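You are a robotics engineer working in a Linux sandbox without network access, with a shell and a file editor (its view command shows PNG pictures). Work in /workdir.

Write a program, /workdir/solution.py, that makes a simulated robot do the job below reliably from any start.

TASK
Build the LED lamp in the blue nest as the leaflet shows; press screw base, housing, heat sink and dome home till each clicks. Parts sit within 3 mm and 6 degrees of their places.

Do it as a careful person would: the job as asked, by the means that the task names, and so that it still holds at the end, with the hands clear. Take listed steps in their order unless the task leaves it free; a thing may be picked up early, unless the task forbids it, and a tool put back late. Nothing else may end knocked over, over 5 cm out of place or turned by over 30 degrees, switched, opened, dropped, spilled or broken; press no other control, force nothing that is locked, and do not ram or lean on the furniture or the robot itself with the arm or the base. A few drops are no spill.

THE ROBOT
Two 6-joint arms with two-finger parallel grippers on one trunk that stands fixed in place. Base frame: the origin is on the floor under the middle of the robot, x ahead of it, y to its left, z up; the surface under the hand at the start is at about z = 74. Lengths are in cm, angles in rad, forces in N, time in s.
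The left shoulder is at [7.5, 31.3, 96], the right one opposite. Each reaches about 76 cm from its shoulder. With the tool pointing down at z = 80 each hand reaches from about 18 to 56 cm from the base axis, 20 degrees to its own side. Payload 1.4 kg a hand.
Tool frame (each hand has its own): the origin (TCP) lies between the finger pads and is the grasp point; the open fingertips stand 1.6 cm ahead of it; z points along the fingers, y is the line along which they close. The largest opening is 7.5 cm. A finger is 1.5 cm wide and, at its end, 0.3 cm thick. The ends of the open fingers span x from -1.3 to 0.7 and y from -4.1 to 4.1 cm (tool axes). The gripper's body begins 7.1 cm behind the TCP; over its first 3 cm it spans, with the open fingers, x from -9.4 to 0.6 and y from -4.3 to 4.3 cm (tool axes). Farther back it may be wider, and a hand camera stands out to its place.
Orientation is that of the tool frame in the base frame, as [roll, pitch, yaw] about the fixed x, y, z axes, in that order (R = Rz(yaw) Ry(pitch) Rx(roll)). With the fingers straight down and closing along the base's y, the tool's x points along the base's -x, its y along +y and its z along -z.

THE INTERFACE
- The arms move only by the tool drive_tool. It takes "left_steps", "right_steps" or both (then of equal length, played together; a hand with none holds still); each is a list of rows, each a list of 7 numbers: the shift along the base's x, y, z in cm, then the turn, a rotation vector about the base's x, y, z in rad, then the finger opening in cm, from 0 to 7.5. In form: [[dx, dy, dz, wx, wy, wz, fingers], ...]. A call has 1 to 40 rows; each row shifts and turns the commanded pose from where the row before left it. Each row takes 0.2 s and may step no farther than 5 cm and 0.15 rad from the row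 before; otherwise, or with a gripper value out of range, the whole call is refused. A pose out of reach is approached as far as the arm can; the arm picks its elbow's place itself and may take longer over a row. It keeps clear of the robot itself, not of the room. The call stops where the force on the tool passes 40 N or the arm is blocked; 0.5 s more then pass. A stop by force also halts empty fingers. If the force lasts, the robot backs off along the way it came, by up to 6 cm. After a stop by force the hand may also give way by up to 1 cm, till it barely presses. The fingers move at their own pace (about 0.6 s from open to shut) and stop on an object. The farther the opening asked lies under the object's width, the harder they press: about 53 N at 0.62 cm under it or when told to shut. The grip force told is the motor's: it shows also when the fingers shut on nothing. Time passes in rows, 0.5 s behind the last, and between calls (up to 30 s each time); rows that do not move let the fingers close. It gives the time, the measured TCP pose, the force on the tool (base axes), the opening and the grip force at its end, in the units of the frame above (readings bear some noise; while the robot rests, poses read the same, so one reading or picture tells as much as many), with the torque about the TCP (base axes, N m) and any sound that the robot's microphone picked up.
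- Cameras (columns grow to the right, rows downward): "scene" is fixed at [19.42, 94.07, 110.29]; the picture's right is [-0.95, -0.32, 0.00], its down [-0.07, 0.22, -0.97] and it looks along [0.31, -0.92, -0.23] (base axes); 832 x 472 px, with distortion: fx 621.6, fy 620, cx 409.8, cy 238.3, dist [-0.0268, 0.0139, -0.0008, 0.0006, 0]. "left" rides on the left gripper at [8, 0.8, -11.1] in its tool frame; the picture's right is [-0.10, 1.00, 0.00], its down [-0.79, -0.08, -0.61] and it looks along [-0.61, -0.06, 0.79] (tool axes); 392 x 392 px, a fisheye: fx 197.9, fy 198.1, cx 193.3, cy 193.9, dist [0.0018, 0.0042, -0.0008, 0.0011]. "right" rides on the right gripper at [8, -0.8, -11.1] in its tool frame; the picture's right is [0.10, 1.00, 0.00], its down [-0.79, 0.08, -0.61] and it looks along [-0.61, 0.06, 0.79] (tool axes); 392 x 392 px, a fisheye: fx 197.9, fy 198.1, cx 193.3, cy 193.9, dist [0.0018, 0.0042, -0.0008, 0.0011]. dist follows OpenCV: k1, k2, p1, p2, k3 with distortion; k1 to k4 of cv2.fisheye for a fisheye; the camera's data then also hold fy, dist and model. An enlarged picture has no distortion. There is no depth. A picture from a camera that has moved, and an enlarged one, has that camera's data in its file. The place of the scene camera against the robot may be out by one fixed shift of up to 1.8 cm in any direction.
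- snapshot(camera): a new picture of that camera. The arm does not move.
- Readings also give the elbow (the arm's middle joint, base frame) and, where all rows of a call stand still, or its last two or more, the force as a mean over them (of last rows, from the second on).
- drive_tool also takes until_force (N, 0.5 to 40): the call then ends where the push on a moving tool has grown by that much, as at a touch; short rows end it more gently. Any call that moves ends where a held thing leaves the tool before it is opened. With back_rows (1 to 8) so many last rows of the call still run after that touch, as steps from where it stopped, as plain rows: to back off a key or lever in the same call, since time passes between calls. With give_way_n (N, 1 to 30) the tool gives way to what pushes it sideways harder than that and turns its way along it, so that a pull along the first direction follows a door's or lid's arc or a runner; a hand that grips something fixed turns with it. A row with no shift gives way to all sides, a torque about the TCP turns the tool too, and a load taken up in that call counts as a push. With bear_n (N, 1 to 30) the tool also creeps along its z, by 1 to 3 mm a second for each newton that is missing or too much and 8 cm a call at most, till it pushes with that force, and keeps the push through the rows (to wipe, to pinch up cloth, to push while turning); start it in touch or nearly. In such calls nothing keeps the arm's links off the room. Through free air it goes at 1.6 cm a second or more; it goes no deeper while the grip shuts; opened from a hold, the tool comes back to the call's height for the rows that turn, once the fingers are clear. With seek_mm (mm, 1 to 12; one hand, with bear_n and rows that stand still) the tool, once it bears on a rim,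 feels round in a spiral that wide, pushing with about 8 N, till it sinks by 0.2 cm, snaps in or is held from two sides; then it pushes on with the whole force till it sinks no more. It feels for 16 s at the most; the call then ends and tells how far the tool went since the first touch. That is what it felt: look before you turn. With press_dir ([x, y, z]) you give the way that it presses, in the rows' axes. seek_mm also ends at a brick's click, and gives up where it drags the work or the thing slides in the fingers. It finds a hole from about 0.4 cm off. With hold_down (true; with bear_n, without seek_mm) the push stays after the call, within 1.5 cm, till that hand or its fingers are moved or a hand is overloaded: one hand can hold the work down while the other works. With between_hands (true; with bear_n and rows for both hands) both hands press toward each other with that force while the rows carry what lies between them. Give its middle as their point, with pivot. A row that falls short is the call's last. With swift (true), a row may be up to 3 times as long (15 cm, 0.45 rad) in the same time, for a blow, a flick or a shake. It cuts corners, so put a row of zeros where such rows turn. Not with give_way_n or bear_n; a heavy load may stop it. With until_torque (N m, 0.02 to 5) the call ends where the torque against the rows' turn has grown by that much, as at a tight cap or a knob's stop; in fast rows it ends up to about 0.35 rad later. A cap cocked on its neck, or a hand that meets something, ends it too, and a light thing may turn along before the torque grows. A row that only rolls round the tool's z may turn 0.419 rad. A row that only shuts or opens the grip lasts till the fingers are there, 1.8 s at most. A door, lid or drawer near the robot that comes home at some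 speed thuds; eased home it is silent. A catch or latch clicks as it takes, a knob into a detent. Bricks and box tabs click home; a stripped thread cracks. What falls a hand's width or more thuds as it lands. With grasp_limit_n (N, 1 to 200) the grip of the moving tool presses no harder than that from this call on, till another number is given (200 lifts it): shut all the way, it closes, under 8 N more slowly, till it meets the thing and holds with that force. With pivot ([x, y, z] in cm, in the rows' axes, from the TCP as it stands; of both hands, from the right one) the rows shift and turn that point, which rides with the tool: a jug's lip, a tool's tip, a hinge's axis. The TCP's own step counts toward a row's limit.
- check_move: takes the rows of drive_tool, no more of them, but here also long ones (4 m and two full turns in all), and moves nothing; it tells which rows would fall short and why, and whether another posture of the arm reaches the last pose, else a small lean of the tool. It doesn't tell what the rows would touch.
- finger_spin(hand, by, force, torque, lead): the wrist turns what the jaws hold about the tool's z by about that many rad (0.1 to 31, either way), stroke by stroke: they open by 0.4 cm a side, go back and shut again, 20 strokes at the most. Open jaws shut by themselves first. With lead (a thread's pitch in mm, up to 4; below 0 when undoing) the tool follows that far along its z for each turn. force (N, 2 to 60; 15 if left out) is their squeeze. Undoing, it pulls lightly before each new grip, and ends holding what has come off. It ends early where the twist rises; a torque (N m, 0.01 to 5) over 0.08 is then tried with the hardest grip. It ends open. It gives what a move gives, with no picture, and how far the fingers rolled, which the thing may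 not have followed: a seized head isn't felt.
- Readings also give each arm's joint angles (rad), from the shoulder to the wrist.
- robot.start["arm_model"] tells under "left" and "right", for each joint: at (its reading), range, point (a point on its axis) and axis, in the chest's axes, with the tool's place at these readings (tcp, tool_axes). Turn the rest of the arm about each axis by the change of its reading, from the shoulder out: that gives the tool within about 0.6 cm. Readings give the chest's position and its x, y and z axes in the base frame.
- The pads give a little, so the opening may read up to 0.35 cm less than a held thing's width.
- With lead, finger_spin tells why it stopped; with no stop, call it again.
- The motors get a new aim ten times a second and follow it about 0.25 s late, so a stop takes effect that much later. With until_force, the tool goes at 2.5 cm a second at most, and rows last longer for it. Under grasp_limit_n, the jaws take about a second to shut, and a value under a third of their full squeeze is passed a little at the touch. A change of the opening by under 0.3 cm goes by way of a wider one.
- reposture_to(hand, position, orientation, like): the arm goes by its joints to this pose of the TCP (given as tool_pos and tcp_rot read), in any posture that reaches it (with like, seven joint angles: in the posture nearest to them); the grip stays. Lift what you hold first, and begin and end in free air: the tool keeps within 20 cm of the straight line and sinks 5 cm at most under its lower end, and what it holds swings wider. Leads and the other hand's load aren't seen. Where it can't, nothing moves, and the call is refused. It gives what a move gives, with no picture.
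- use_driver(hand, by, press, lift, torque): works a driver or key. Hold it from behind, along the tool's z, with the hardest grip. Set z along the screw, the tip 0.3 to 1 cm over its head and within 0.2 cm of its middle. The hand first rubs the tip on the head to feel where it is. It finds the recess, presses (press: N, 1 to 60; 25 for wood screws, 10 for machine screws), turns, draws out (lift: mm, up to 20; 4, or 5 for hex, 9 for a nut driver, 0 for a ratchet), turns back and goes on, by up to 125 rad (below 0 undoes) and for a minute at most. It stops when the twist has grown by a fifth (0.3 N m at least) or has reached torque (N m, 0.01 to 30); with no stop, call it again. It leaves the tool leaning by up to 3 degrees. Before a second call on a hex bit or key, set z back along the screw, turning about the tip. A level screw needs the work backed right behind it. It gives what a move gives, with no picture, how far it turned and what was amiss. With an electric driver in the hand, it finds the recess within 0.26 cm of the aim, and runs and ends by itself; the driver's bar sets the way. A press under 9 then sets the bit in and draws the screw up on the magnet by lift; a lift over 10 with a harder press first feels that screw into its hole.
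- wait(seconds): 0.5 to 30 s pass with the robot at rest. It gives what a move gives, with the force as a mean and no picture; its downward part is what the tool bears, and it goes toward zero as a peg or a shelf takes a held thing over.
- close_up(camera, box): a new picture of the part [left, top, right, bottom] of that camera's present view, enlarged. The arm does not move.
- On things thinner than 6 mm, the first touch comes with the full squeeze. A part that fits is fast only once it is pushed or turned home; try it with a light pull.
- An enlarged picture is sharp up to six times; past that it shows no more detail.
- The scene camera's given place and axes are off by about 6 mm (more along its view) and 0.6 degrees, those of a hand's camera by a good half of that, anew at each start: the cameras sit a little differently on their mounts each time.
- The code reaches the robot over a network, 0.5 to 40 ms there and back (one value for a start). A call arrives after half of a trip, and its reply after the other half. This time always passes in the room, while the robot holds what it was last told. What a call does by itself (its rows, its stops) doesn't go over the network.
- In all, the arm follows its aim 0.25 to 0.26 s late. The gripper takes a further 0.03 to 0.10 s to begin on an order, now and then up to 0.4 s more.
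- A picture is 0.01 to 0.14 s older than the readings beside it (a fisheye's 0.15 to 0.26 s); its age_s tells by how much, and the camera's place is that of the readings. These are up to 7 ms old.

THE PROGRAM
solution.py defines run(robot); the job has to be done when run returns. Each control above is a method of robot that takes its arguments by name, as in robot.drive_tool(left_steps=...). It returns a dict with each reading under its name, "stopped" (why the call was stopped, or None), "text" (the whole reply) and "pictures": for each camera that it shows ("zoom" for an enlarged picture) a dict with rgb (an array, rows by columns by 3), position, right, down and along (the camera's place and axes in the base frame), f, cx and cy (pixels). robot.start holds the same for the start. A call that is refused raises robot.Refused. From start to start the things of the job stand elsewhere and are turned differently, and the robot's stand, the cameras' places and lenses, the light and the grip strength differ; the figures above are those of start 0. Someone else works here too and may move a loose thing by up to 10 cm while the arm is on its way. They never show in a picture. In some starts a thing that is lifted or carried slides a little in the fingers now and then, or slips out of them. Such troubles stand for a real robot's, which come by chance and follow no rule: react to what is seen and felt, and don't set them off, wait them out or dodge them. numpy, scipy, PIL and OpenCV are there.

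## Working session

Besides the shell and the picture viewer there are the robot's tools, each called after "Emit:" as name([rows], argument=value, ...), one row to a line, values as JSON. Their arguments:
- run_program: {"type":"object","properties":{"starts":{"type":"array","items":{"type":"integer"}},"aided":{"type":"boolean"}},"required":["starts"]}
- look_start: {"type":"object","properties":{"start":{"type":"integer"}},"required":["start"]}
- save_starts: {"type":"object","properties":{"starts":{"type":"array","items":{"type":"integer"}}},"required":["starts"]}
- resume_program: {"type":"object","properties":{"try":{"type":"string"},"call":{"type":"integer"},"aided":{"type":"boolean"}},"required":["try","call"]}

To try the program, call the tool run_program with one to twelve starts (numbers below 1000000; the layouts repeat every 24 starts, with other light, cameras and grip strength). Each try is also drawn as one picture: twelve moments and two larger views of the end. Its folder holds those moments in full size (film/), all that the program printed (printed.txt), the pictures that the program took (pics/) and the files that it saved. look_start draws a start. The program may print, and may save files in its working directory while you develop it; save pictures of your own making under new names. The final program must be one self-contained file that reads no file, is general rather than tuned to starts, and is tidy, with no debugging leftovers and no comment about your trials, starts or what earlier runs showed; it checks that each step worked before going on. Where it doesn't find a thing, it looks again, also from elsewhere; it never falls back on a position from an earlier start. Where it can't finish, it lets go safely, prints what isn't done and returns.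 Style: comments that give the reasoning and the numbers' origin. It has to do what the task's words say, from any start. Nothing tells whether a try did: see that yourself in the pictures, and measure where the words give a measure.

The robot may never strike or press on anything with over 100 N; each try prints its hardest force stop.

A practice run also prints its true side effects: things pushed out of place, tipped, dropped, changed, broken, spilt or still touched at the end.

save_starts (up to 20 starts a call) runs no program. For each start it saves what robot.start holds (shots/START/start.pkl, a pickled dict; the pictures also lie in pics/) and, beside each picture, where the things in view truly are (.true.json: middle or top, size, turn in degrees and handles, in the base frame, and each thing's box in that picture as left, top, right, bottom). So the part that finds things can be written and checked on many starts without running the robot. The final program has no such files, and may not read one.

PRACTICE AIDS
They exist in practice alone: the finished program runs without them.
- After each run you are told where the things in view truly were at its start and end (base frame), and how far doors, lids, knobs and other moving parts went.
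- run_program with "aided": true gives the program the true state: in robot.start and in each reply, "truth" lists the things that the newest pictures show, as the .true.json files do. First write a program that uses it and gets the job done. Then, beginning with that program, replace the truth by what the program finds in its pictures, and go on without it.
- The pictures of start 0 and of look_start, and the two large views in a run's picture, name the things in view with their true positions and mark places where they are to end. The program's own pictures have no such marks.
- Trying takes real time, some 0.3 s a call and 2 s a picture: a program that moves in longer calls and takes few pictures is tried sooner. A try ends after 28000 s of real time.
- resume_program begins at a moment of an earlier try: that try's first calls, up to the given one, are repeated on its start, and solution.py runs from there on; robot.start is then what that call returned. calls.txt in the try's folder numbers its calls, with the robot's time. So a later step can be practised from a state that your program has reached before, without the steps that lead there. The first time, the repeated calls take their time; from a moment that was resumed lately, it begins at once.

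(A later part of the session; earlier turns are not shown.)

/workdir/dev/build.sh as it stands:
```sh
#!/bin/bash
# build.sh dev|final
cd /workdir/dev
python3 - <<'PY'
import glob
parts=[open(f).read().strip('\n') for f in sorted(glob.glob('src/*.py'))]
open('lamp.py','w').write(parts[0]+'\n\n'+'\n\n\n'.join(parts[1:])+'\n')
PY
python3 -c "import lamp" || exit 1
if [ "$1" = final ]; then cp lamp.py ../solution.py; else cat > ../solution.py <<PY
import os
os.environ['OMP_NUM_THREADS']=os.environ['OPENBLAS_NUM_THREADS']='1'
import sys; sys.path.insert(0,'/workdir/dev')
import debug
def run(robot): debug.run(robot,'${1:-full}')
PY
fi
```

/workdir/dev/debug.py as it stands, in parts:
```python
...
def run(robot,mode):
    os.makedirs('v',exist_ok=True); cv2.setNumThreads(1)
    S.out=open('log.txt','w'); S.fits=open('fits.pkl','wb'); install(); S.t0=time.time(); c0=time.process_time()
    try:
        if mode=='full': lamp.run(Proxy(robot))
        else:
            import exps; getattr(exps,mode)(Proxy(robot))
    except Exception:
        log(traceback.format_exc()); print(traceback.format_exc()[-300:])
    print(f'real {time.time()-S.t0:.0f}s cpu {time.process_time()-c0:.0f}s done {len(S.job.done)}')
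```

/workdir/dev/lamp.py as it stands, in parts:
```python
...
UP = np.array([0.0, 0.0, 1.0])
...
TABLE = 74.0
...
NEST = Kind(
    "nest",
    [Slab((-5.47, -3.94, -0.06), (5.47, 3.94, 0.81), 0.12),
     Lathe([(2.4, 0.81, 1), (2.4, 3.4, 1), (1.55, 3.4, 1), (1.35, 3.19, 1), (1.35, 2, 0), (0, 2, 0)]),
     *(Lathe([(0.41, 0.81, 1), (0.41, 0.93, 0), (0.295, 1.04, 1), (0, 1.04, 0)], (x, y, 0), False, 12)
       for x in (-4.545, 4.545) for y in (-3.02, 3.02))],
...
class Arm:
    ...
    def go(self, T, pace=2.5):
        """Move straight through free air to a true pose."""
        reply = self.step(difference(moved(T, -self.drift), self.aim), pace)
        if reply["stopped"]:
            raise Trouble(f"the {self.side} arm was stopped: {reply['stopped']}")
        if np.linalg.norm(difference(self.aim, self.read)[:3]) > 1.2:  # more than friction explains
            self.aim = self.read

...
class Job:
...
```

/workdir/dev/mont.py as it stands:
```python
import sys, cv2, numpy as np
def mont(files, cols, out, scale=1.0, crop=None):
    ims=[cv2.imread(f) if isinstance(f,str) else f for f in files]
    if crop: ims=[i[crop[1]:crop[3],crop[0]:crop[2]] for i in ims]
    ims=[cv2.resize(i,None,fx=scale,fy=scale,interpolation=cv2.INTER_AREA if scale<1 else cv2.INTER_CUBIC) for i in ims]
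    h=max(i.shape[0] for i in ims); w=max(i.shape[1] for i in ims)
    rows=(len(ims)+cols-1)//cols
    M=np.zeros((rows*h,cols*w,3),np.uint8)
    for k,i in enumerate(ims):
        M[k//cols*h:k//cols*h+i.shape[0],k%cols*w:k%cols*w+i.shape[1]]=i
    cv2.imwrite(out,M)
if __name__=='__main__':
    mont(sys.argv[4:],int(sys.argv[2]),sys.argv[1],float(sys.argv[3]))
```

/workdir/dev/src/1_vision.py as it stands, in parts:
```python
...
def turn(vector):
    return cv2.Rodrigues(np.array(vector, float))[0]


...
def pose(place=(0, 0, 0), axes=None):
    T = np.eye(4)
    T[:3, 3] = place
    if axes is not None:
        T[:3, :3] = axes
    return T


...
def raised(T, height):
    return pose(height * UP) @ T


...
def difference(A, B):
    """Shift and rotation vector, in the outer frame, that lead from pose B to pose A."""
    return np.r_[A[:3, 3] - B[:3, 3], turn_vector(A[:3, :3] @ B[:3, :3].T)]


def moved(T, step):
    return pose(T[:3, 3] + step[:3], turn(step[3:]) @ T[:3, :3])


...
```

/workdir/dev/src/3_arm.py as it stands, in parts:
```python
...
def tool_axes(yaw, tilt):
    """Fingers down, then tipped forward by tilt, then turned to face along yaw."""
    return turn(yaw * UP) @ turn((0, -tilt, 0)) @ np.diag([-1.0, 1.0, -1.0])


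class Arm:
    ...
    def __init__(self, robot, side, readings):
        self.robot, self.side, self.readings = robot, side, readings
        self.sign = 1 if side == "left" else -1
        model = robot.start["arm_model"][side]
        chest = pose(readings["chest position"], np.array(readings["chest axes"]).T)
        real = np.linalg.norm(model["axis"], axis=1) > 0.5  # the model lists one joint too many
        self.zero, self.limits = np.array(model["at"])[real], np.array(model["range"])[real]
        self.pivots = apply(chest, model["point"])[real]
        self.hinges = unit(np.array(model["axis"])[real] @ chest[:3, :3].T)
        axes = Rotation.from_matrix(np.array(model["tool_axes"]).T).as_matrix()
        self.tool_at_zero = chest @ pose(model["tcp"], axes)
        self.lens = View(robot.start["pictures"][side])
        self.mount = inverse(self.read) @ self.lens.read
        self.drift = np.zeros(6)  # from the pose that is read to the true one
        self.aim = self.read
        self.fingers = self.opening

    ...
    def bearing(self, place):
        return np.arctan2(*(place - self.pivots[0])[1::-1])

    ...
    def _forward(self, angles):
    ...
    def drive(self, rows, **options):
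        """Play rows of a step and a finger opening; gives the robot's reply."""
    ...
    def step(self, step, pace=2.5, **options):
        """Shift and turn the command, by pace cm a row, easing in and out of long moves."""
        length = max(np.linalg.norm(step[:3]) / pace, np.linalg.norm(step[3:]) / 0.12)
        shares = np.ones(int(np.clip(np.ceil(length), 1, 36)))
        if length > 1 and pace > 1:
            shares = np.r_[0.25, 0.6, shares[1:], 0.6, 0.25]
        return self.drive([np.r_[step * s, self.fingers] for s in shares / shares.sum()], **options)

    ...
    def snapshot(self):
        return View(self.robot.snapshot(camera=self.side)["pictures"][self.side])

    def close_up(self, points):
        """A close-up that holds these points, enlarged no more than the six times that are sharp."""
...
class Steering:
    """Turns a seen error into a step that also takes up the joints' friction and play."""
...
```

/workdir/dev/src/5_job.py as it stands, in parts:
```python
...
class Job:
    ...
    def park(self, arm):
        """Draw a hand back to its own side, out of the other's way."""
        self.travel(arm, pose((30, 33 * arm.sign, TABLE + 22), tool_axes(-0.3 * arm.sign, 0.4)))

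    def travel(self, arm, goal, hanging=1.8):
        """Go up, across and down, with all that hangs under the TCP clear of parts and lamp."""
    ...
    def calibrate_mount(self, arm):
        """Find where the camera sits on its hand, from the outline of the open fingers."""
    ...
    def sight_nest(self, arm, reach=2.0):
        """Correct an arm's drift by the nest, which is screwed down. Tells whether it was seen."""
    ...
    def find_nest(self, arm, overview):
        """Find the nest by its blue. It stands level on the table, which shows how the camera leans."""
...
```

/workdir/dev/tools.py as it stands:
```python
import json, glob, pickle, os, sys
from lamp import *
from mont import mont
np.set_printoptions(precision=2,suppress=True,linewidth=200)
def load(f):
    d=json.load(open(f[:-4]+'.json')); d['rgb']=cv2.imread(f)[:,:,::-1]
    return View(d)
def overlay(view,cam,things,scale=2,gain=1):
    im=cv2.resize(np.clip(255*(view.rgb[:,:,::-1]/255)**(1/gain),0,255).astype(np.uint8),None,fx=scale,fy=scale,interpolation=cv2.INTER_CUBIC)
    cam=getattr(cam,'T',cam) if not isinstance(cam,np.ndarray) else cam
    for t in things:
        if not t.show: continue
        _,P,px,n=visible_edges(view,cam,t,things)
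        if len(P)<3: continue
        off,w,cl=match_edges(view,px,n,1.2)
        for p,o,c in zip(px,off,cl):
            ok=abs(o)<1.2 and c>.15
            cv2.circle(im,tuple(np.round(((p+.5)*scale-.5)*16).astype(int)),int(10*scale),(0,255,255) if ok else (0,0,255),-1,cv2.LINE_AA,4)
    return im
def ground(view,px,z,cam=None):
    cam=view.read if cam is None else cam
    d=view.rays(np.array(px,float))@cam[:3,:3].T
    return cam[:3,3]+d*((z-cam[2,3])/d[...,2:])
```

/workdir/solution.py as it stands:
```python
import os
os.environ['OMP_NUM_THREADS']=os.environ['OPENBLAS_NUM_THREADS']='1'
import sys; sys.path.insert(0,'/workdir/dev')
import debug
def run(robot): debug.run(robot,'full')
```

View /tmp/m.png

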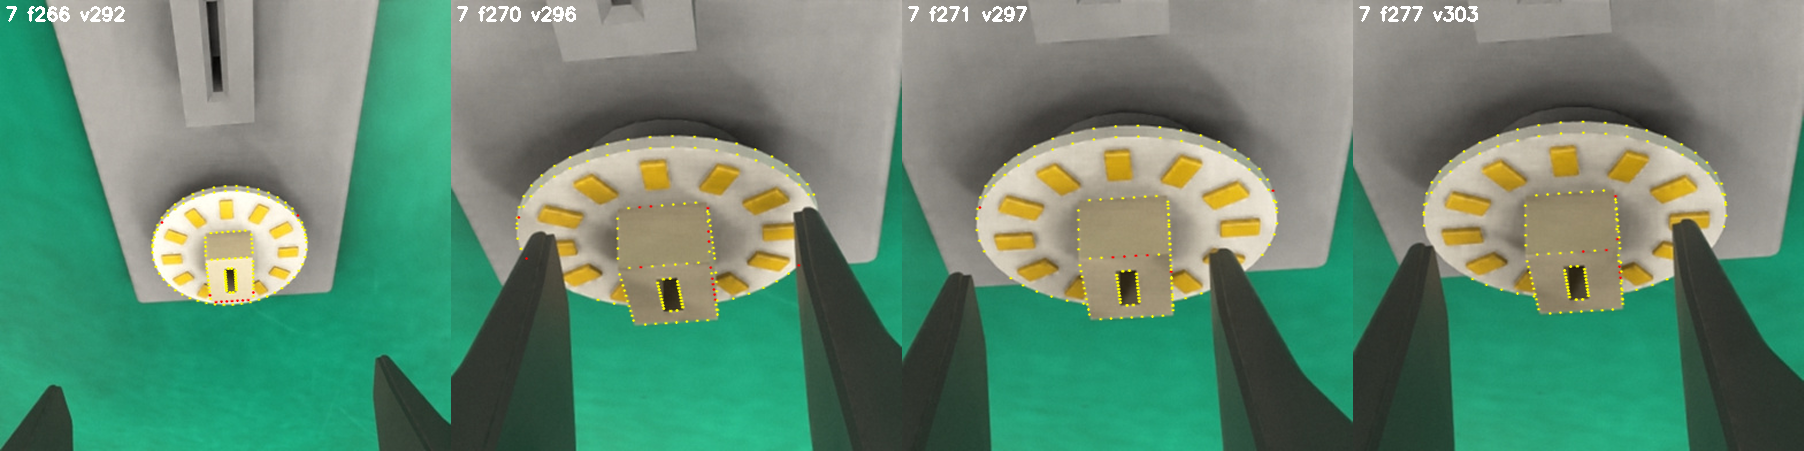

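View /workdir/runs/007_start3/film.png

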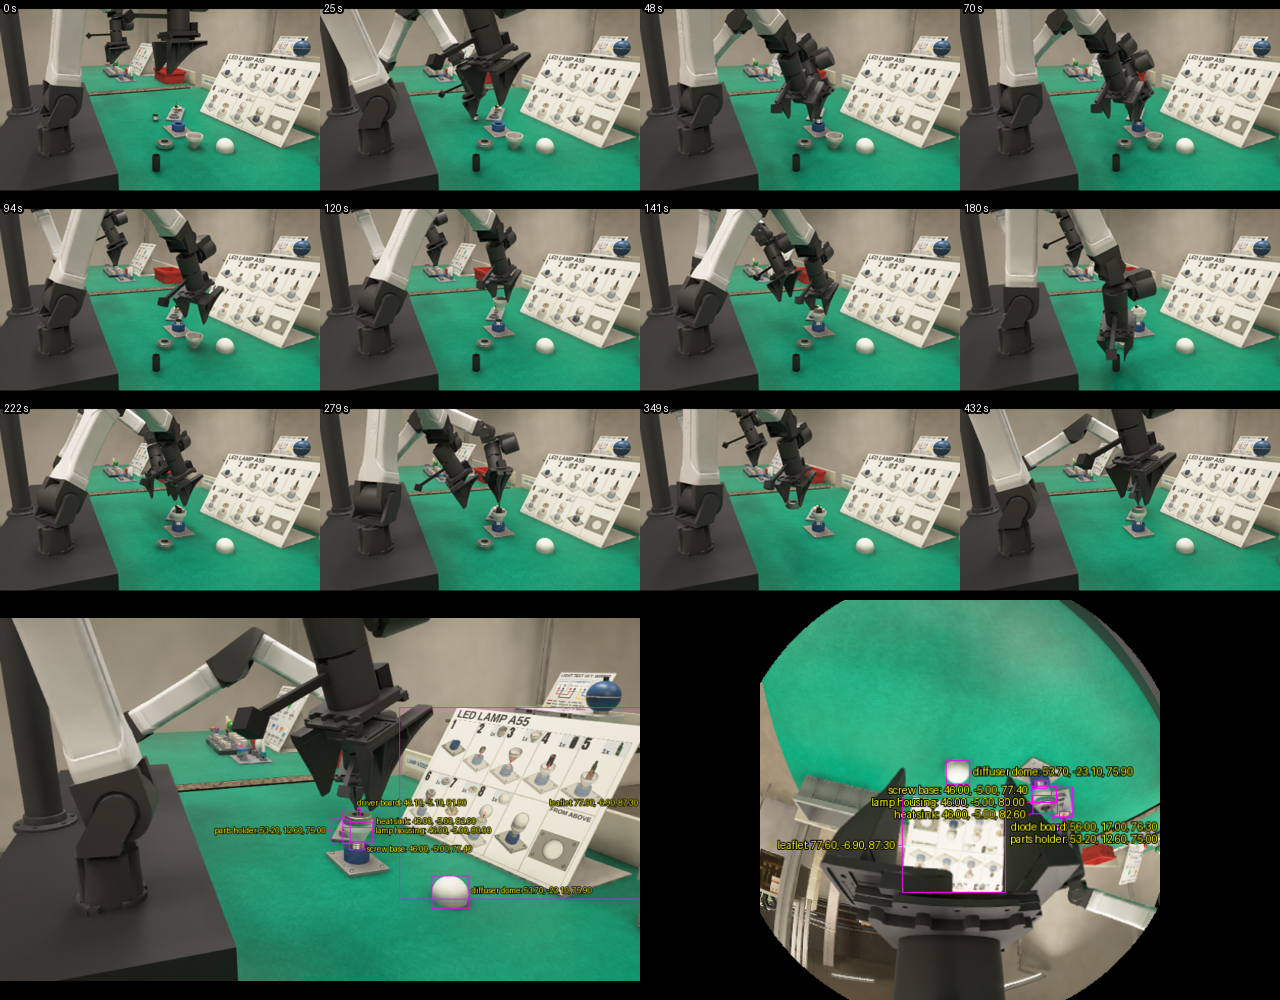

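```bash
cd /workdir/dev; cat > exps.py <<'EOF'
from debug import *
import debug, lamp
def peek(robot):
    print({k:v for k,v in robot.start.items() if k.startswith('left')})
    print(robot.start.keys())
    robot.snapshot(camera='left')
    robot.close_up(camera='left',box=[140,110,250,220])
    r=robot.drive_tool(left_steps=[[0,0,0.5,0,0,0,0]]*4)
    print(r['text']); time.sleep(.3)
    robot.close_up(camera='left',box=[140,110,250,220])
EOF
sed -i 's/done {len(S.job.done)}/done {len(S.job.done) if S.job else 0}/' debug.py; ./build.sh peek
```

```text
(no output)
```

Emit:
resume_program(try="007_start3", call=537, aided=true)

```text
start 3: the program ran to its end; ended at 434 s after 4 calls; force stops 0; side effects: none; picture: runs/008_start3/film.png
truly, at the start (base frame, cm): driver sleeve middle [29.4, -26.7, 76.2], turned 151.0 degrees; driver board middle [53.2, 12.6, 77.7], turned -123.0 degrees; diode board middle [56.0, 17.0, 76.3], turned -123.0 degrees; screw base middle [42.0, 8.7, 75.3], turned 168.0 degrees; lamp housing middle [45.4, -18.2, 76.1], turned 97.0 degrees; heat sink middle [36.6, -14.7, 75.0], turned 82.0 degrees; diffuser dome middle [53.7, -23.1, 75.9], turned 177.0 degrees; parts holder middle [53.2, 12.6, 75.0], turned -123.0 degrees
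truly, at the end (base frame, cm): driver board middle [46.1, -5.1, 81.8], turned 90.0 degrees; diode board middle [56.0, 17.0, 76.3], turned -123.0 degrees; screw base middle [46.0, -5.0, 77.4], turned 156.0 degrees; lamp housing middle [46.0, -5.0, 80.0], turned 114.0 degrees; heat sink middle [46.0, -5.0, 82.6], turned 78.0 degrees; diffuser dome middle [53.7, -23.1, 75.9], turned 177.0 degrees; parts holder middle [53.2, 12.6, 75.0], turned -123.0 degrees; leaflet middle [77.6, -6.9, 87.3], turned -83.0 degrees
{'left_tool_pos': [55.62, 15.82, 78.51], 'left_tcp_rot': [3.115, 0.491, -2.185], 'left_contact_force': [-0.9, 0.8, 0.3], 'left_mean force': [-1.07, 0.56, -0.33], 'left_ft_torque': [0.01, 0.0, 0.02], 'left_opening': 0.0, 'left_finger_force': 9.0, 'left_joint angles': [0.354, 1.093, 0.0, 0.942, 1.0, 2.051, 1.292], 'left_elbow': [29.79, 21.2, 108.2], "left joints allow a turn about the tool's z of": [0.873, -0.698]}
dict_keys(['stopped', 'text', 't', 'left_tool_pos', 'left_tcp_rot', 'left_contact_force', 'left_mean force', 'left_ft_torque', 'left_opening', 'left_finger_force', 'left_joint angles', 'left_elbow', 'right_tool_pos', 'right_tcp_rot', 'right_contact_force', 'right_mean force', 'right_ft_torque', 'right_opening', 'right_finger_force', 'right_joint angles', 'right_elbow', "left joints allow a turn about the tool's z of", 'chest position', 'chest axes', 'truth', 'pictures', 'arm_model'])
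t: 433.2
left_tool_pos: [55.42, 15.88, 79.94]
left_tcp_rot: [3.105, 0.487, -2.189]
left_contact_force: [3.7, -1.6, -0.6]
left_ft_torque: [0.02, -0.03, 0.02]
left_opening: 0.0
left_finger_force: 9.2
left_joint angles: [0.354, 1.077, 0.0, 0.911, 1.054, 2.051, 1.292]
left_elbow: [29.71, 21.19, 108.49]
right_tool_pos: [31.06, -32.73, 96.23]
right_tcp_rot: [3.101, 0.395, -2.814]
right_contact_force: [1.2, -0.2, 1.1]
right_ft_torque: [0.0, -0.02, -0.05]
right_opening: 7.42
right_finger_force: 0.1
right_joint angles: [-0.175, -0.236, 0.0, 2.101, 0.944, 1.349, -0.473]
right_elbow: [1.9, -29.29, 121.68]
left joints allow a turn about the tool's z of: [0.698, -0.698]
chest position: [0.02, -0.01, 96.01]
chest axes: [[1.0, 0.0, 0.0], [0.0, 1.0, 0.0], [0.0, 0.0, 1.0]]
real 3s cpu 0s done 0
```

```bash
cd /workdir/dev; python3 mont.py /tmp/m.png 3 1.5 ../runs/008_start3/v/*.jpg
```

```text
(no output)
```

View /tmp/m.png

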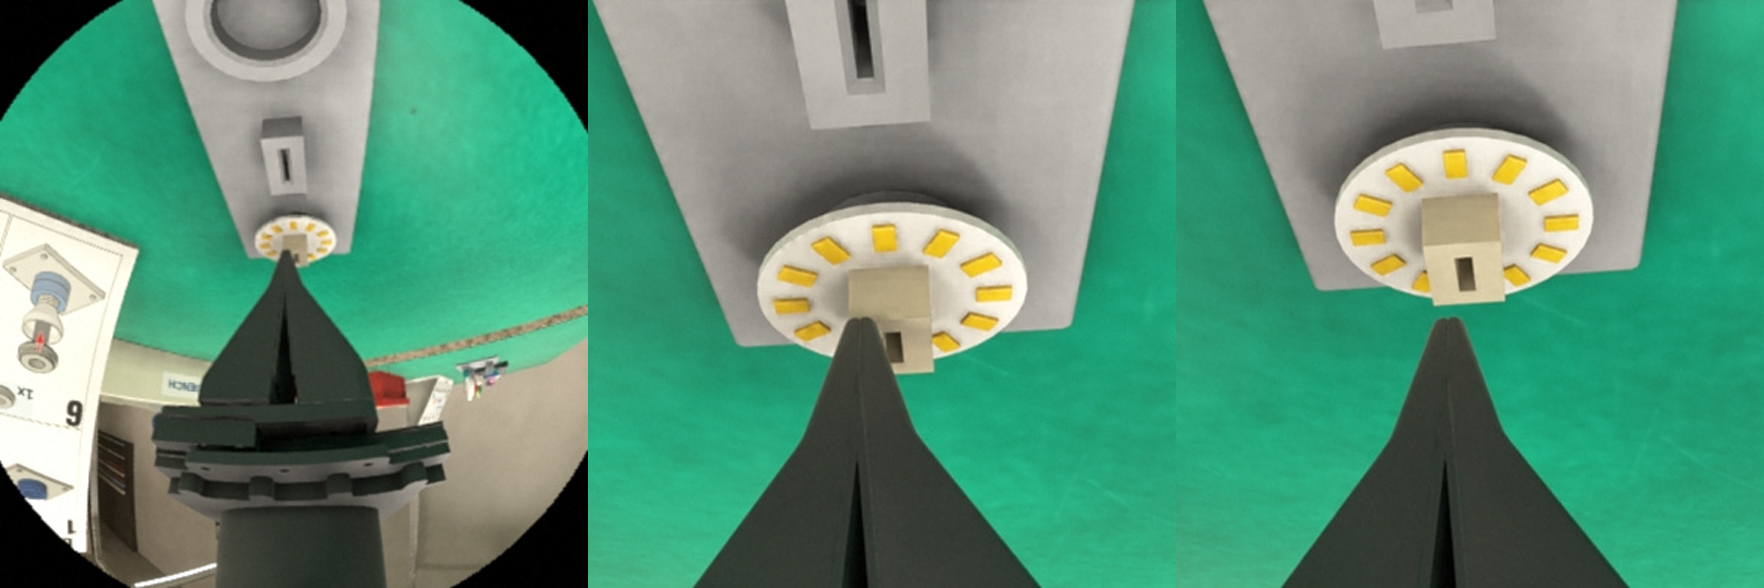

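```bash
cd /workdir/dev; cat >> exps.py <<'EOF'
def joints(robot):
    j=Job(robot); rec=[]
    arm=j.arms[0] if robot.start['left_tool_pos'][1]<30 else j.arms[1]
    for a in j.arms: j.park(a)
    j.calibrate_mount(arm)
    j.travel(arm,pose((36,14*arm.sign,TABLE+26),tool_axes(-.2*arm.sign,.3)))
    j.find_nest(arm,arm.snapshot())
    n=j.where[NEST][:3,3]
    for _ in range(2):
        j.travel(arm,pose(n+(0,0,9),tool_axes(arm.bearing(n),.47))); j.sight_nest(arm,3)
    def ang(): return np.delete(arm.readings[arm.side+'_joint angles'],2)
    J=arm._forward(ang())[1]
    def do(tag,dq,rows=1):
        arm.drive([np.r_[J@dq/rows,7.5]]*rows)
        ok=j.sight_nest(arm,.6)
        rec.append((tag,dq,arm.aim.copy(),arm.read,arm.tool,ang(),arm.force,ok))
    for k,s in enumerate([.002,.002,.003,.004,.004,.004]):
        for d in [1]*8+[-1]*14+[1]*10:
            do(k,np.eye(6)[k]*s*d)
    rng=np.random.default_rng(0); q=np.zeros(6)
    for i in range(120):
        q2=rng.normal(size=6)*[.006,.006,.008,.012,.012,.012] if i%3==0 else q+rng.normal(size=6)*[.003,.003,.004,.006,.006,.006]
        do(9,q2-q,1+2*(i>=60)); q=q2
    pickle.dump((J,rec),open('joints.pkl','wb'))
EOF
./build.sh joints
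```

```text
(no output)
```

Emit:
run_program(starts=[3,1], aided=true)

```text
start 3: the program ran to its end; ended at 374 s after 634 calls; force stops 0; side effects: none; picture: runs/009_start3/film.png
truly, at the start (base frame, cm): driver sleeve middle [29.4, -26.7, 76.2], turned 151.0 degrees; driver board middle [53.2, 12.6, 77.7], turned -123.0 degrees; diode board middle [56.0, 17.0, 76.3], turned -123.0 degrees; screw base middle [42.0, 8.7, 75.3], turned 168.0 degrees; lamp housing middle [45.4, -18.2, 76.1], turned 97.0 degrees; heat sink middle [36.6, -14.7, 75.0], turned 82.0 degrees; diffuser dome middle [53.7, -23.1, 75.9], turned 177.0 degrees; parts holder middle [53.2, 12.6, 75.0], turned -123.0 degrees
truly, at the end (base frame, cm): driver sleeve middle [29.4, -26.7, 76.2], turned 151.0 degrees; driver board middle [53.2, 12.6, 77.7], turned -123.0 degrees; diode board middle [56.0, 17.0, 76.3], turned -123.0 degrees; screw base middle [42.0, 8.7, 75.3], turned 168.0 degrees; lamp housing middle [45.4, -18.2, 76.1], turned 97.0 degrees; heat sink middle [36.6, -14.7, 75.0], turned 82.0 degrees; diffuser dome middle [53.7, -23.1, 75.9], turned 177.0 degrees; parts holder middle [53.2, 12.6, 75.0], turned -123.0 degrees; leaflet middle [77.6, -6.9, 87.3], turned -83.0 degrees
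real 486s cpu 29s done 0

start 1: the program ran to its end; ended at 0 s after 1 calls; force stops 0; side effects: none; picture: runs/009_start1/film.png
truly, at the start (base frame, cm): driver sleeve middle [33.8, -28.3, 76.2], turned -19.0 degrees; driver board middle [48.8, 15.6, 77.7], turned -103.0 degrees; diode board middle [49.9, 20.7, 76.3], turned -103.0 degrees; screw base middle [26.4, 16.2, 75.3], turned 82.0 degrees; lamp housing middle [47.0, -25.2, 76.1], turned 115.0 degrees; heat sink middle [33.7, 2.6, 75.0], turned -5.0 degrees; diffuser dome middle [26.7, -9.1, 75.9], turned -170.0 degrees; parts holder middle [48.8, 15.6, 75.0], turned -103.0 degrees; leaflet middle [69.2, -6.5, 87.3], turned -98.0 degrees
truly, at the end (base frame, cm): driver sleeve middle [33.8, -28.3, 76.2], turned -19.0 degrees; driver board middle [48.8, 15.6, 77.7], turned -103.0 degrees; diode board middle [49.9, 20.7, 76.3], turned -103.0 degrees; screw base middle [26.4, 16.2, 75.3], turned 82.0 degrees; lamp housing middle [47.0, -25.2, 76.1], turned 115.0 degrees; heat sink middle [33.7, 2.6, 75.0], turned -5.0 degrees; diffuser dome middle [26.7, -9.1, 75.9], turned -170.0 degrees; parts holder middle [48.8, 15.6, 75.0], turned -103.0 degrees; leaflet middle [69.2, -6.5, 87.3], turned -98.0 degrees
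ine 23, in f
    rep=getattr(s.r,n)(**kw); S.n+=1; s.note(rep)
           ~~~~~~~~~~~~^^
Refused: 7.51 is not a number from 0 to 7.5

real 0s cpu 0s done 0
```

```bash
cd /workdir/dev; sed -i 's/        self.fingers = self.opening$/        self.fingers = min(self.opening, 7.5)/' src/3_arm.py; ./build.sh joints
cat > plot.py <<'EOF'
import cv2, numpy as np
COL=[(200,0,0),(0,0,220),(0,150,0),(160,0,160),(0,140,200),(100,100,100)]
def plot(series,title='',w=520,h=380,line=True):
    im=np.full((h,w,3),255,np.uint8)
    X=np.concatenate([s[0] for s in series]);Y=np.concatenate([s[1] for s in series])
    x0,x1,y0,y1=X.min(),X.max(),Y.min(),Y.max()
    def P(x,y): return (int(45+(x-x0)/(x1-x0+1e-9)*(w-60)),int(h-25-(y-y0)/(y1-y0+1e-9)*(h-50)))
    def ticks(a,b):
        s=10**np.floor(np.log10((b-a+1e-9)/5)); s*=[1,2,5,10][np.searchsorted([1.5,3,7],(b-a)/5/s)]
        return np.arange(np.ceil(a/s),np.floor(b/s)+1)*s
    for t in ticks(x0,x1): cv2.line(im,P(t,y0),P(t,y1),(225,)*3); cv2.putText(im,f'{t:g}',(P(t,y0)[0]-8,h-8),0,.38,(0,0,0))
    for t in ticks(y0,y1): cv2.line(im,P(x0,t),P(x1,t),(225,)*3); cv2.putText(im,f'{t:g}',(3,P(x0,t)[1]+4),0,.38,(0,0,0))
    for c,(x,y) in zip(COL,series):
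        p=[P(a,b) for a,b in zip(x,y)]
        if line: cv2.polylines(im,[np.array(p)],False,c,1,cv2.LINE_AA)
        for q in p: cv2.circle(im,q,2,c,-1)
    cv2.putText(im,title,(50,16),0,.5,(0,0,0)); return im
EOF
cat > ja.py <<'EOF'
from tools import *
from plot import plot
def data(run):
    J,rec=pickle.load(open(f'../runs/{run}/joints.pkl','rb')); Ji=np.linalg.inv(J)
    tag=np.array([r[0] for r in rec]); R0=rec[0][3]
    A,R=[np.array([Ji@difference(r[i],R0) for r in rec])*1e3 for i in (2,3)]
    T=np.array([Ji@difference(r[4],rec[0][4]) for r in rec])*1e3
    return J,tag,A,R,T,rec
if __name__=='__main__':
    J,tag,A,R,T,rec=data(sys.argv[1]); print(J, np.mean([r[-1] for r in rec]), rec[0][5])
    ims=[plot([(A[tag==k,k],R[tag==k,k]),(A[tag==k,k],T[tag==k,k]),(A[tag==k,k],A[tag==k,k])],f'joint {k}: blue read, red true vs aim (mrad)') for k in range(6)]
    n=np.arange(len(tag))
    ims+=[plot([(n,A[:,k]-R[:,k]),(n,R[:,k]-T[:,k])],f'{k}: aim-read blue, read-true red') for k in range(6)]
    mont(ims,3,'/tmp/m.png')
EOF
python3 ja.py 009_start3
```

```text
[[-25.04 -11.24 -29.47 -20.04   8.84  -2.3 ]
 [ 40.27  -6.75 -17.7  -12.03 -14.07   3.75]
 [  0.   -45.42 -29.76  -7.06  -0.66   0.18]
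 [  0.    -0.51  -0.51  -0.51  -0.76   0.37]
 [  0.     0.86   0.86   0.86  -0.46   0.27]
 [  1.     0.    -0.    -0.    -0.46  -0.89]] 1.0 [0.54 0.64 1.63 0.4  1.52 0.01]
```

View /tmp/m.png

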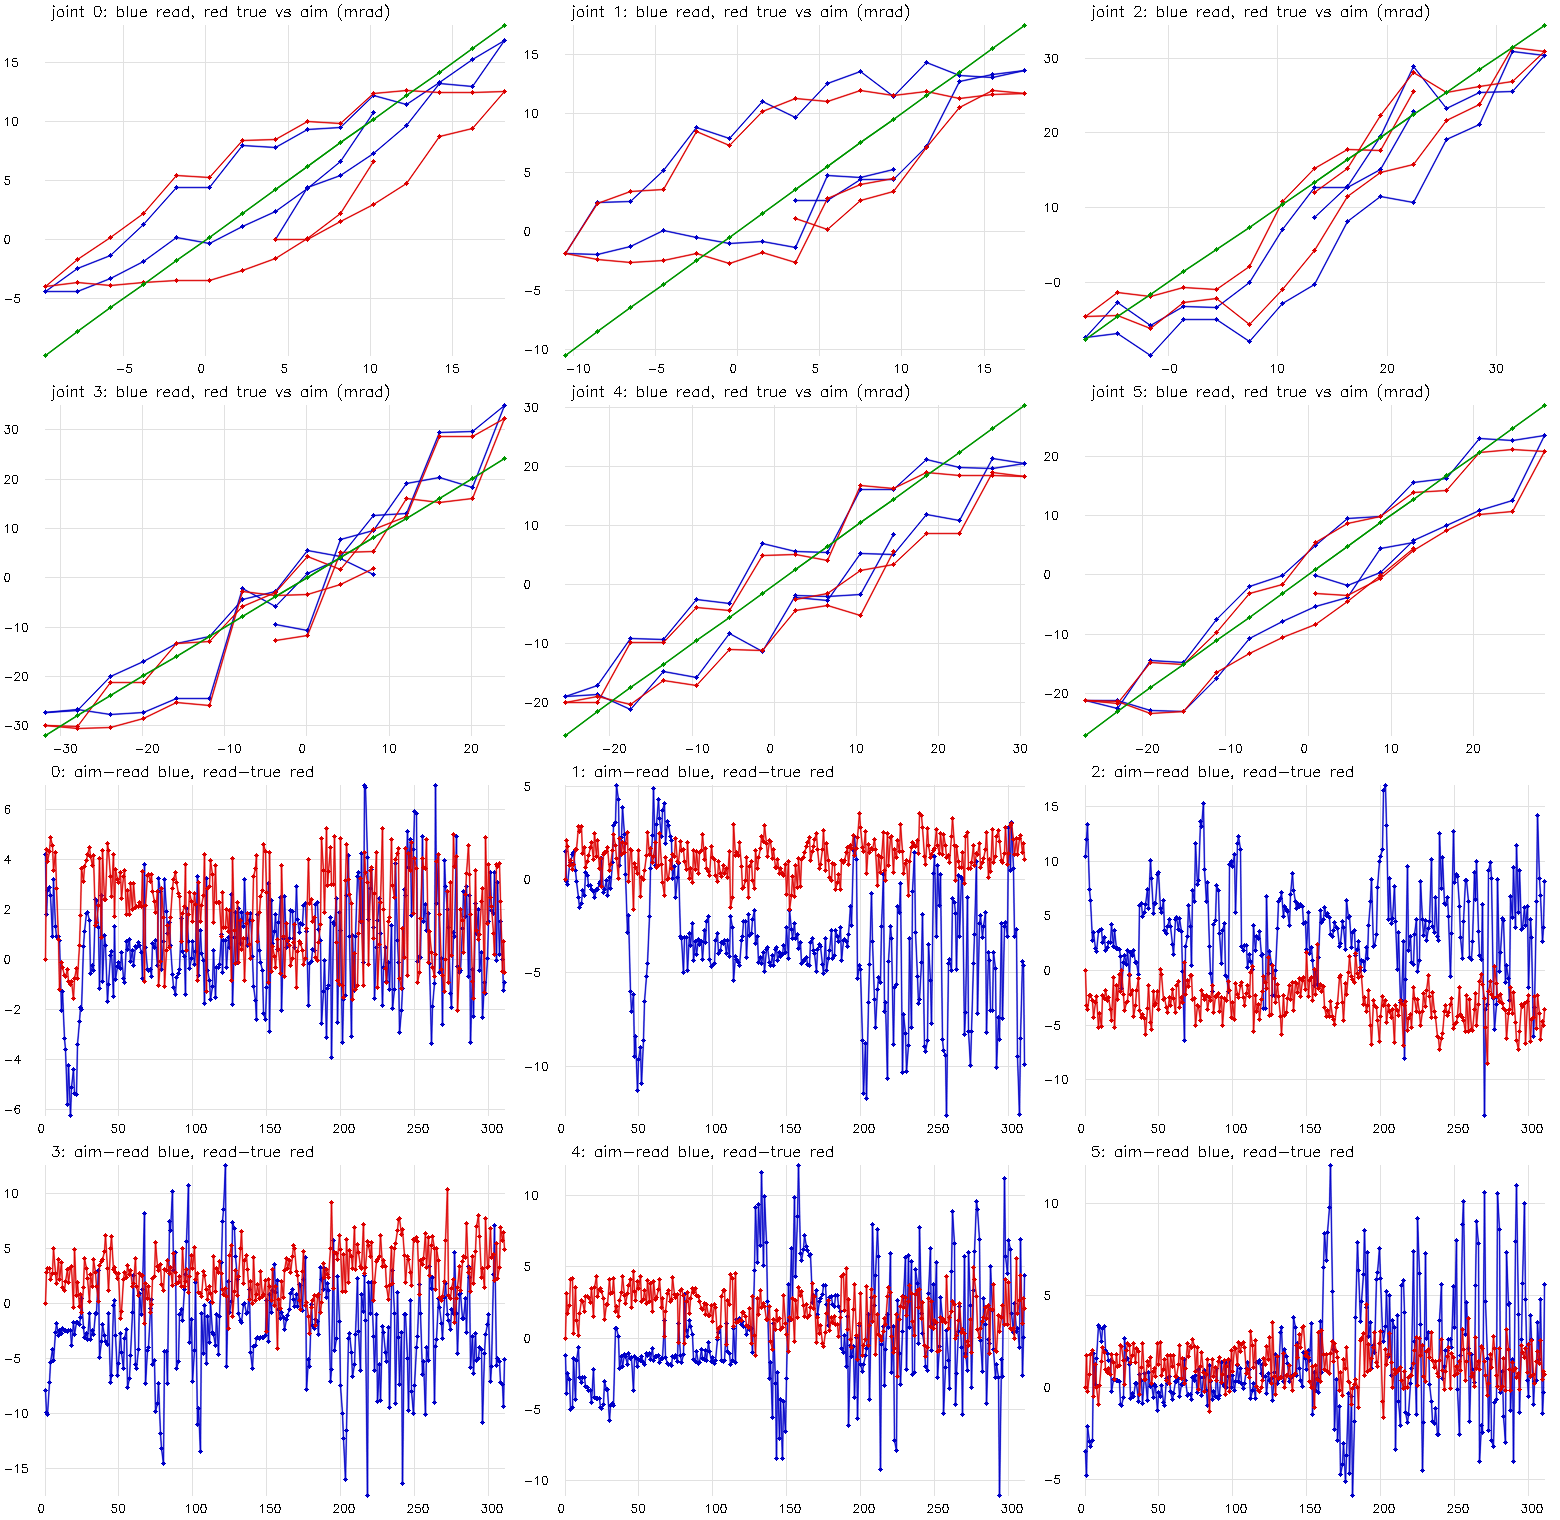

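```bash
cd /workdir/dev; cat >> exps.py <<'EOF'
class JS:
    def __init__(s,arm,slack,soft,frozen):
        s.arm=arm; s.w=np.array(slack)/1e3; s.soft=np.array(soft)/1e3; s.frozen=frozen
        s.lead=difference(arm.aim,arm.tool)
        s.taken=np.clip(np.linalg.solve(s.J(),difference(arm.aim,arm.read))*[2,1,1,1,1,1],-s.w,s.w)
    def J(s): return s.arm._forward(np.delete(s.arm.readings[s.arm.side+'_joint angles'],2))[1]
    def toward(s,goal):
        arm=s.arm; J=s.J(); lead=difference(arm.aim,arm.tool)
        s.taken=np.clip(s.taken+np.linalg.solve(J,lead-s.lead),-s.w,s.w); s.lead=lead
        e=difference(goal,arm.tool); dq=np.linalg.solve(J,e)
        dq[3:]*=np.abs(dq[3:])>s.frozen
        dq[:3]=np.linalg.solve(J[:3,:3],e[:3]-J[:3,3:]@dq[3:])
        dq[:3]*=np.abs(dq[:3])>.0005
        way=np.sign(dq)
        dq=dq-np.clip(.4*dq,-s.soft,s.soft)+way*np.maximum(.9*s.w-way*s.taken,0)
        return arm.step(J@dq,.5)
def steer(robot):
    j=Job(robot); rec=[]; rec2=[]
    arm=j.arms[0] if robot.start['left_tool_pos'][1]<30 else j.arms[1]
    for a in j.arms: j.park(a)
    j.calibrate_mount(arm)
    j.travel(arm,pose((36,14*arm.sign,TABLE+26),tool_axes(-.2*arm.sign,.3)))
    j.find_nest(arm,arm.snapshot())
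    n=j.where[NEST][:3,3]; G=pose(n+(0,0,9),tool_axes(arm.bearing(n),.47))
    for _ in range(2):
        j.travel(arm,G); j.sight_nest(arm,3)
    def ang(): return np.delete(arm.readings[arm.side+'_joint angles'],2)
    J=arm._forward(ang())[1]
    for d in [1]*8+[-1]*12+[1]*10:
        dq=np.array([.0025,.0025,.003,.004,.004,.004])*d
        arm.drive([np.r_[J@dq,7.5]]); ok=j.sight_nest(arm,.6)
        rec.append((0,dq,arm.aim.copy(),arm.read,arm.tool,ang(),arm.force,ok))
    pickle.dump((J,rec),open('joints.pkl','wb'))
    rng=np.random.default_rng(0)
    for i in range(24):
        g=moved(G,rng.normal(size=6)*[1,1,1,.05,.05,.3])
        arm.go(moved(raised(g,3),rng.normal(size=6)*[.3,.3,.2,.015,.015,.015])); j.sight_nest(arm,1.5)
        v=i%4
        s=[Steering(arm),JS(arm,[6,6.5,2.5,2,5,4],[0,0,2,0,0,0],.01),JS(arm,[5,6,1.5,0,3,3],[0,0,3,0,0,0],.016),JS(arm,[4,4,0,0,0,0],[0,0,2,0,0,0],.012)][v]
        for k,h in enumerate([1.5,.6,.25,.25,.25,0,-.3]):
            s.toward(raised(g,h)); j.sight_nest(arm,.6); e=difference(arm.tool,raised(g,h))
            rec2.append(np.r_[v,k,e[:3]@turn(arm.bearing(n)*UP),e[3:]])
    np.save('steer.npy',rec2)
EOF
./build.sh steer
```

```text
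(no output)
```

Emit:
run_program(starts=[1,2,3])

```text
start 1: the program ran to its end; ended at 313 s after 454 calls; force stops 0; side effects: none; picture: runs/010_start1/film.png
truly, at the start (base frame, cm): driver sleeve middle [33.8, -28.3, 76.2], turned -19.0 degrees; driver board middle [48.8, 15.6, 77.7], turned -103.0 degrees; diode board middle [49.9, 20.7, 76.3], turned -103.0 degrees; screw base middle [26.4, 16.2, 75.3], turned 82.0 degrees; lamp housing middle [47.0, -25.2, 76.1], turned 115.0 degrees; heat sink middle [33.7, 2.6, 75.0], turned -5.0 degrees; diffuser dome middle [26.7, -9.1, 75.9], turned -170.0 degrees; parts holder middle [48.8, 15.6, 75.0], turned -103.0 degrees; leaflet middle [69.2, -6.5, 87.3], turned -98.0 degrees
truly, at the end (base frame, cm): driver sleeve middle [33.8, -28.3, 76.2], turned -19.0 degrees; driver board middle [48.8, 15.6, 77.7], turned -103.0 degrees; diode board middle [49.9, 20.7, 76.3], turned -103.0 degrees; screw base middle [26.4, 16.2, 75.3], turned 82.0 degrees; lamp housing middle [47.0, -25.2, 76.1], turned 115.0 degrees; heat sink middle [33.7, 2.6, 75.0], turned -5.0 degrees; diffuser dome middle [26.7, -9.1, 75.9], turned -170.0 degrees; leaflet middle [69.2, -6.5, 87.3], turned -98.0 degrees; parts holder middle [48.8, 15.6, 75.0], turned -103.0 degrees
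real 455s cpu 21s done 0

start 2: the program ran to its end; ended at 310 s after 454 calls; force stops 0; side effects: none; picture: runs/010_start2/film.png
truly, at the start (base frame, cm): driver sleeve middle [58.6, 6.5, 76.2], turned 54.0 degrees; driver board middle [49.7, 23.1, 77.7], turned -98.0 degrees; diode board middle [50.4, 28.2, 76.3], turned -98.0 degrees; screw base middle [40.1, -7.2, 75.3], turned 163.0 degrees; lamp housing middle [46.1, -15.8, 76.1], turned 50.0 degrees; heat sink middle [31.4, -3.4, 75.0], turned 56.0 degrees; diffuser dome middle [37.8, 8.3, 75.9], turned -123.0 degrees; parts holder middle [49.7, 23.1, 75.0], turned -98.0 degrees
truly, at the end (base frame, cm): driver sleeve middle [58.6, 6.5, 76.2], turned 54.0 degrees; driver board middle [49.7, 23.1, 77.7], turned -98.0 degrees; diode board middle [50.4, 28.2, 76.3], turned -98.0 degrees; screw base middle [40.1, -7.2, 75.3], turned 163.0 degrees; lamp housing middle [46.1, -15.8, 76.1], turned 50.0 degrees; heat sink middle [31.4, -3.4, 75.0], turned 56.0 degrees; diffuser dome middle [37.8, 8.3, 75.9], turned -123.0 degrees; parts holder middle [49.7, 23.1, 75.0], turned -98.0 degrees; leaflet middle [77.6, -2.5, 87.3], turned -87.0 degrees
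real 456s cpu 21s done 0

start 3: the program ran to its end; ended at 314 s after 454 calls; force stops 0; side effects: none; picture: runs/010_start3/film.png
truly, at the start (base frame, cm): driver sleeve middle [29.4, -26.7, 76.2], turned 151.0 degrees; driver board middle [53.2, 12.6, 77.7], turned -123.0 degrees; diode board middle [56.0, 17.0, 76.3], turned -123.0 degrees; screw base middle [42.0, 8.7, 75.3], turned 168.0 degrees; lamp housing middle [45.4, -18.2, 76.1], turned 97.0 degrees; heat sink middle [36.6, -14.7, 75.0], turned 82.0 degrees; diffuser dome middle [53.7, -23.1, 75.9], turned 177.0 degrees; parts holder middle [53.2, 12.6, 75.0], turned -123.0 degrees
truly, at the end (base frame, cm): driver sleeve middle [29.4, -26.7, 76.2], turned 151.0 degrees; driver board middle [53.2, 12.6, 77.7], turned -123.0 degrees; diode board middle [56.0, 17.0, 76.3], turned -123.0 degrees; screw base middle [42.0, 8.7, 75.3], turned 168.0 degrees; lamp housing middle [45.4, -18.2, 76.1], turned 97.0 degrees; heat sink middle [36.6, -14.7, 75.0], turned 82.0 degrees; diffuser dome middle [53.7, -23.1, 75.9], turned 177.0 degrees; parts holder middle [53.2, 12.6, 75.0], turned -123.0 degrees; leaflet middle [77.6, -6.9, 87.3], turned -83.0 degrees
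real 458s cpu 21s done 0
```

```bash
cd /workdir/dev; cat > sa.py <<'EOF'
from ja import *
ims=[];D=[]
for d in sorted(glob.glob(f'../runs/{sys.argv[1]}_*')):
    J,tag,A,R,T,rec=data(d.split('/')[-1])
    ims+=[plot([(A[:,k],R[:,k]),(A[:,k],T[:,k]),(A[:,k],A[:,k])],f'{d[-7:]} joint {k}',320,280) for k in range(6)]
    D.append(np.load(d+'/steer.npy'))
mont(ims,6,'/tmp/m.png'); D=np.vstack(D)
for v in np.unique(D[:,0]):
    print('variant',v)
    for c,nm in ((2,'rad'),(3,'lat'),(4,'z')): print('  ',nm,np.array([10*np.sqrt(np.mean(D[(D[:,0]==v)&(D[:,1]==k),c]**2)) for k in np.unique(D[:,1])]))
    print('   rot',np.array([57*np.sqrt(np.mean(np.sum(D[(D[:,0]==v)&(D[:,1]==k),5:]**2,1))) for k in np.unique(D[:,1])]))
EOF
python3 sa.py 010
```

```text
variant 0.0
   rad [1.46 1.36 0.92 1.21 1.34 1.51 1.64]
   lat [1.55 0.79 0.69 0.61 0.36 0.44 0.48]
   z [2.99 1.69 2.01 1.62 2.3  1.7  1.96]
   rot [0.84 0.6  0.5  0.37 0.38 0.39 0.49]
variant 1.0
   rad [0.76 1.13 1.25 0.9  1.1  1.12 0.95]
   lat [1.8  1.29 0.76 0.59 0.67 0.58 0.68]
   z [1.81 2.07 1.89 2.04 1.54 1.36 1.52]
   rot [0.51 0.61 0.61 0.47 0.49 0.47 0.44]
variant 2.0
   rad [1.   1.04 0.87 0.68 0.7  0.86 1.17]
   lat [1.55 0.89 0.68 0.63 0.65 0.4  0.27]
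   z [2.66 1.71 1.9  1.72 1.35 1.49 2.08]
   rot [0.74 0.62 0.68 0.63 0.62 0.53 0.62]
variant 3.0
   rad [1.47 1.09 1.27 1.06 0.79 1.04 1.3 ]
   lat [1.15 0.72 0.46 0.31 0.43 0.59 0.66]
   z [2.76 3.03 1.49 1.47 1.23 1.19 1.53]
   rot [0.76 0.66 0.48 0.48 0.49 0.54 0.56]
```

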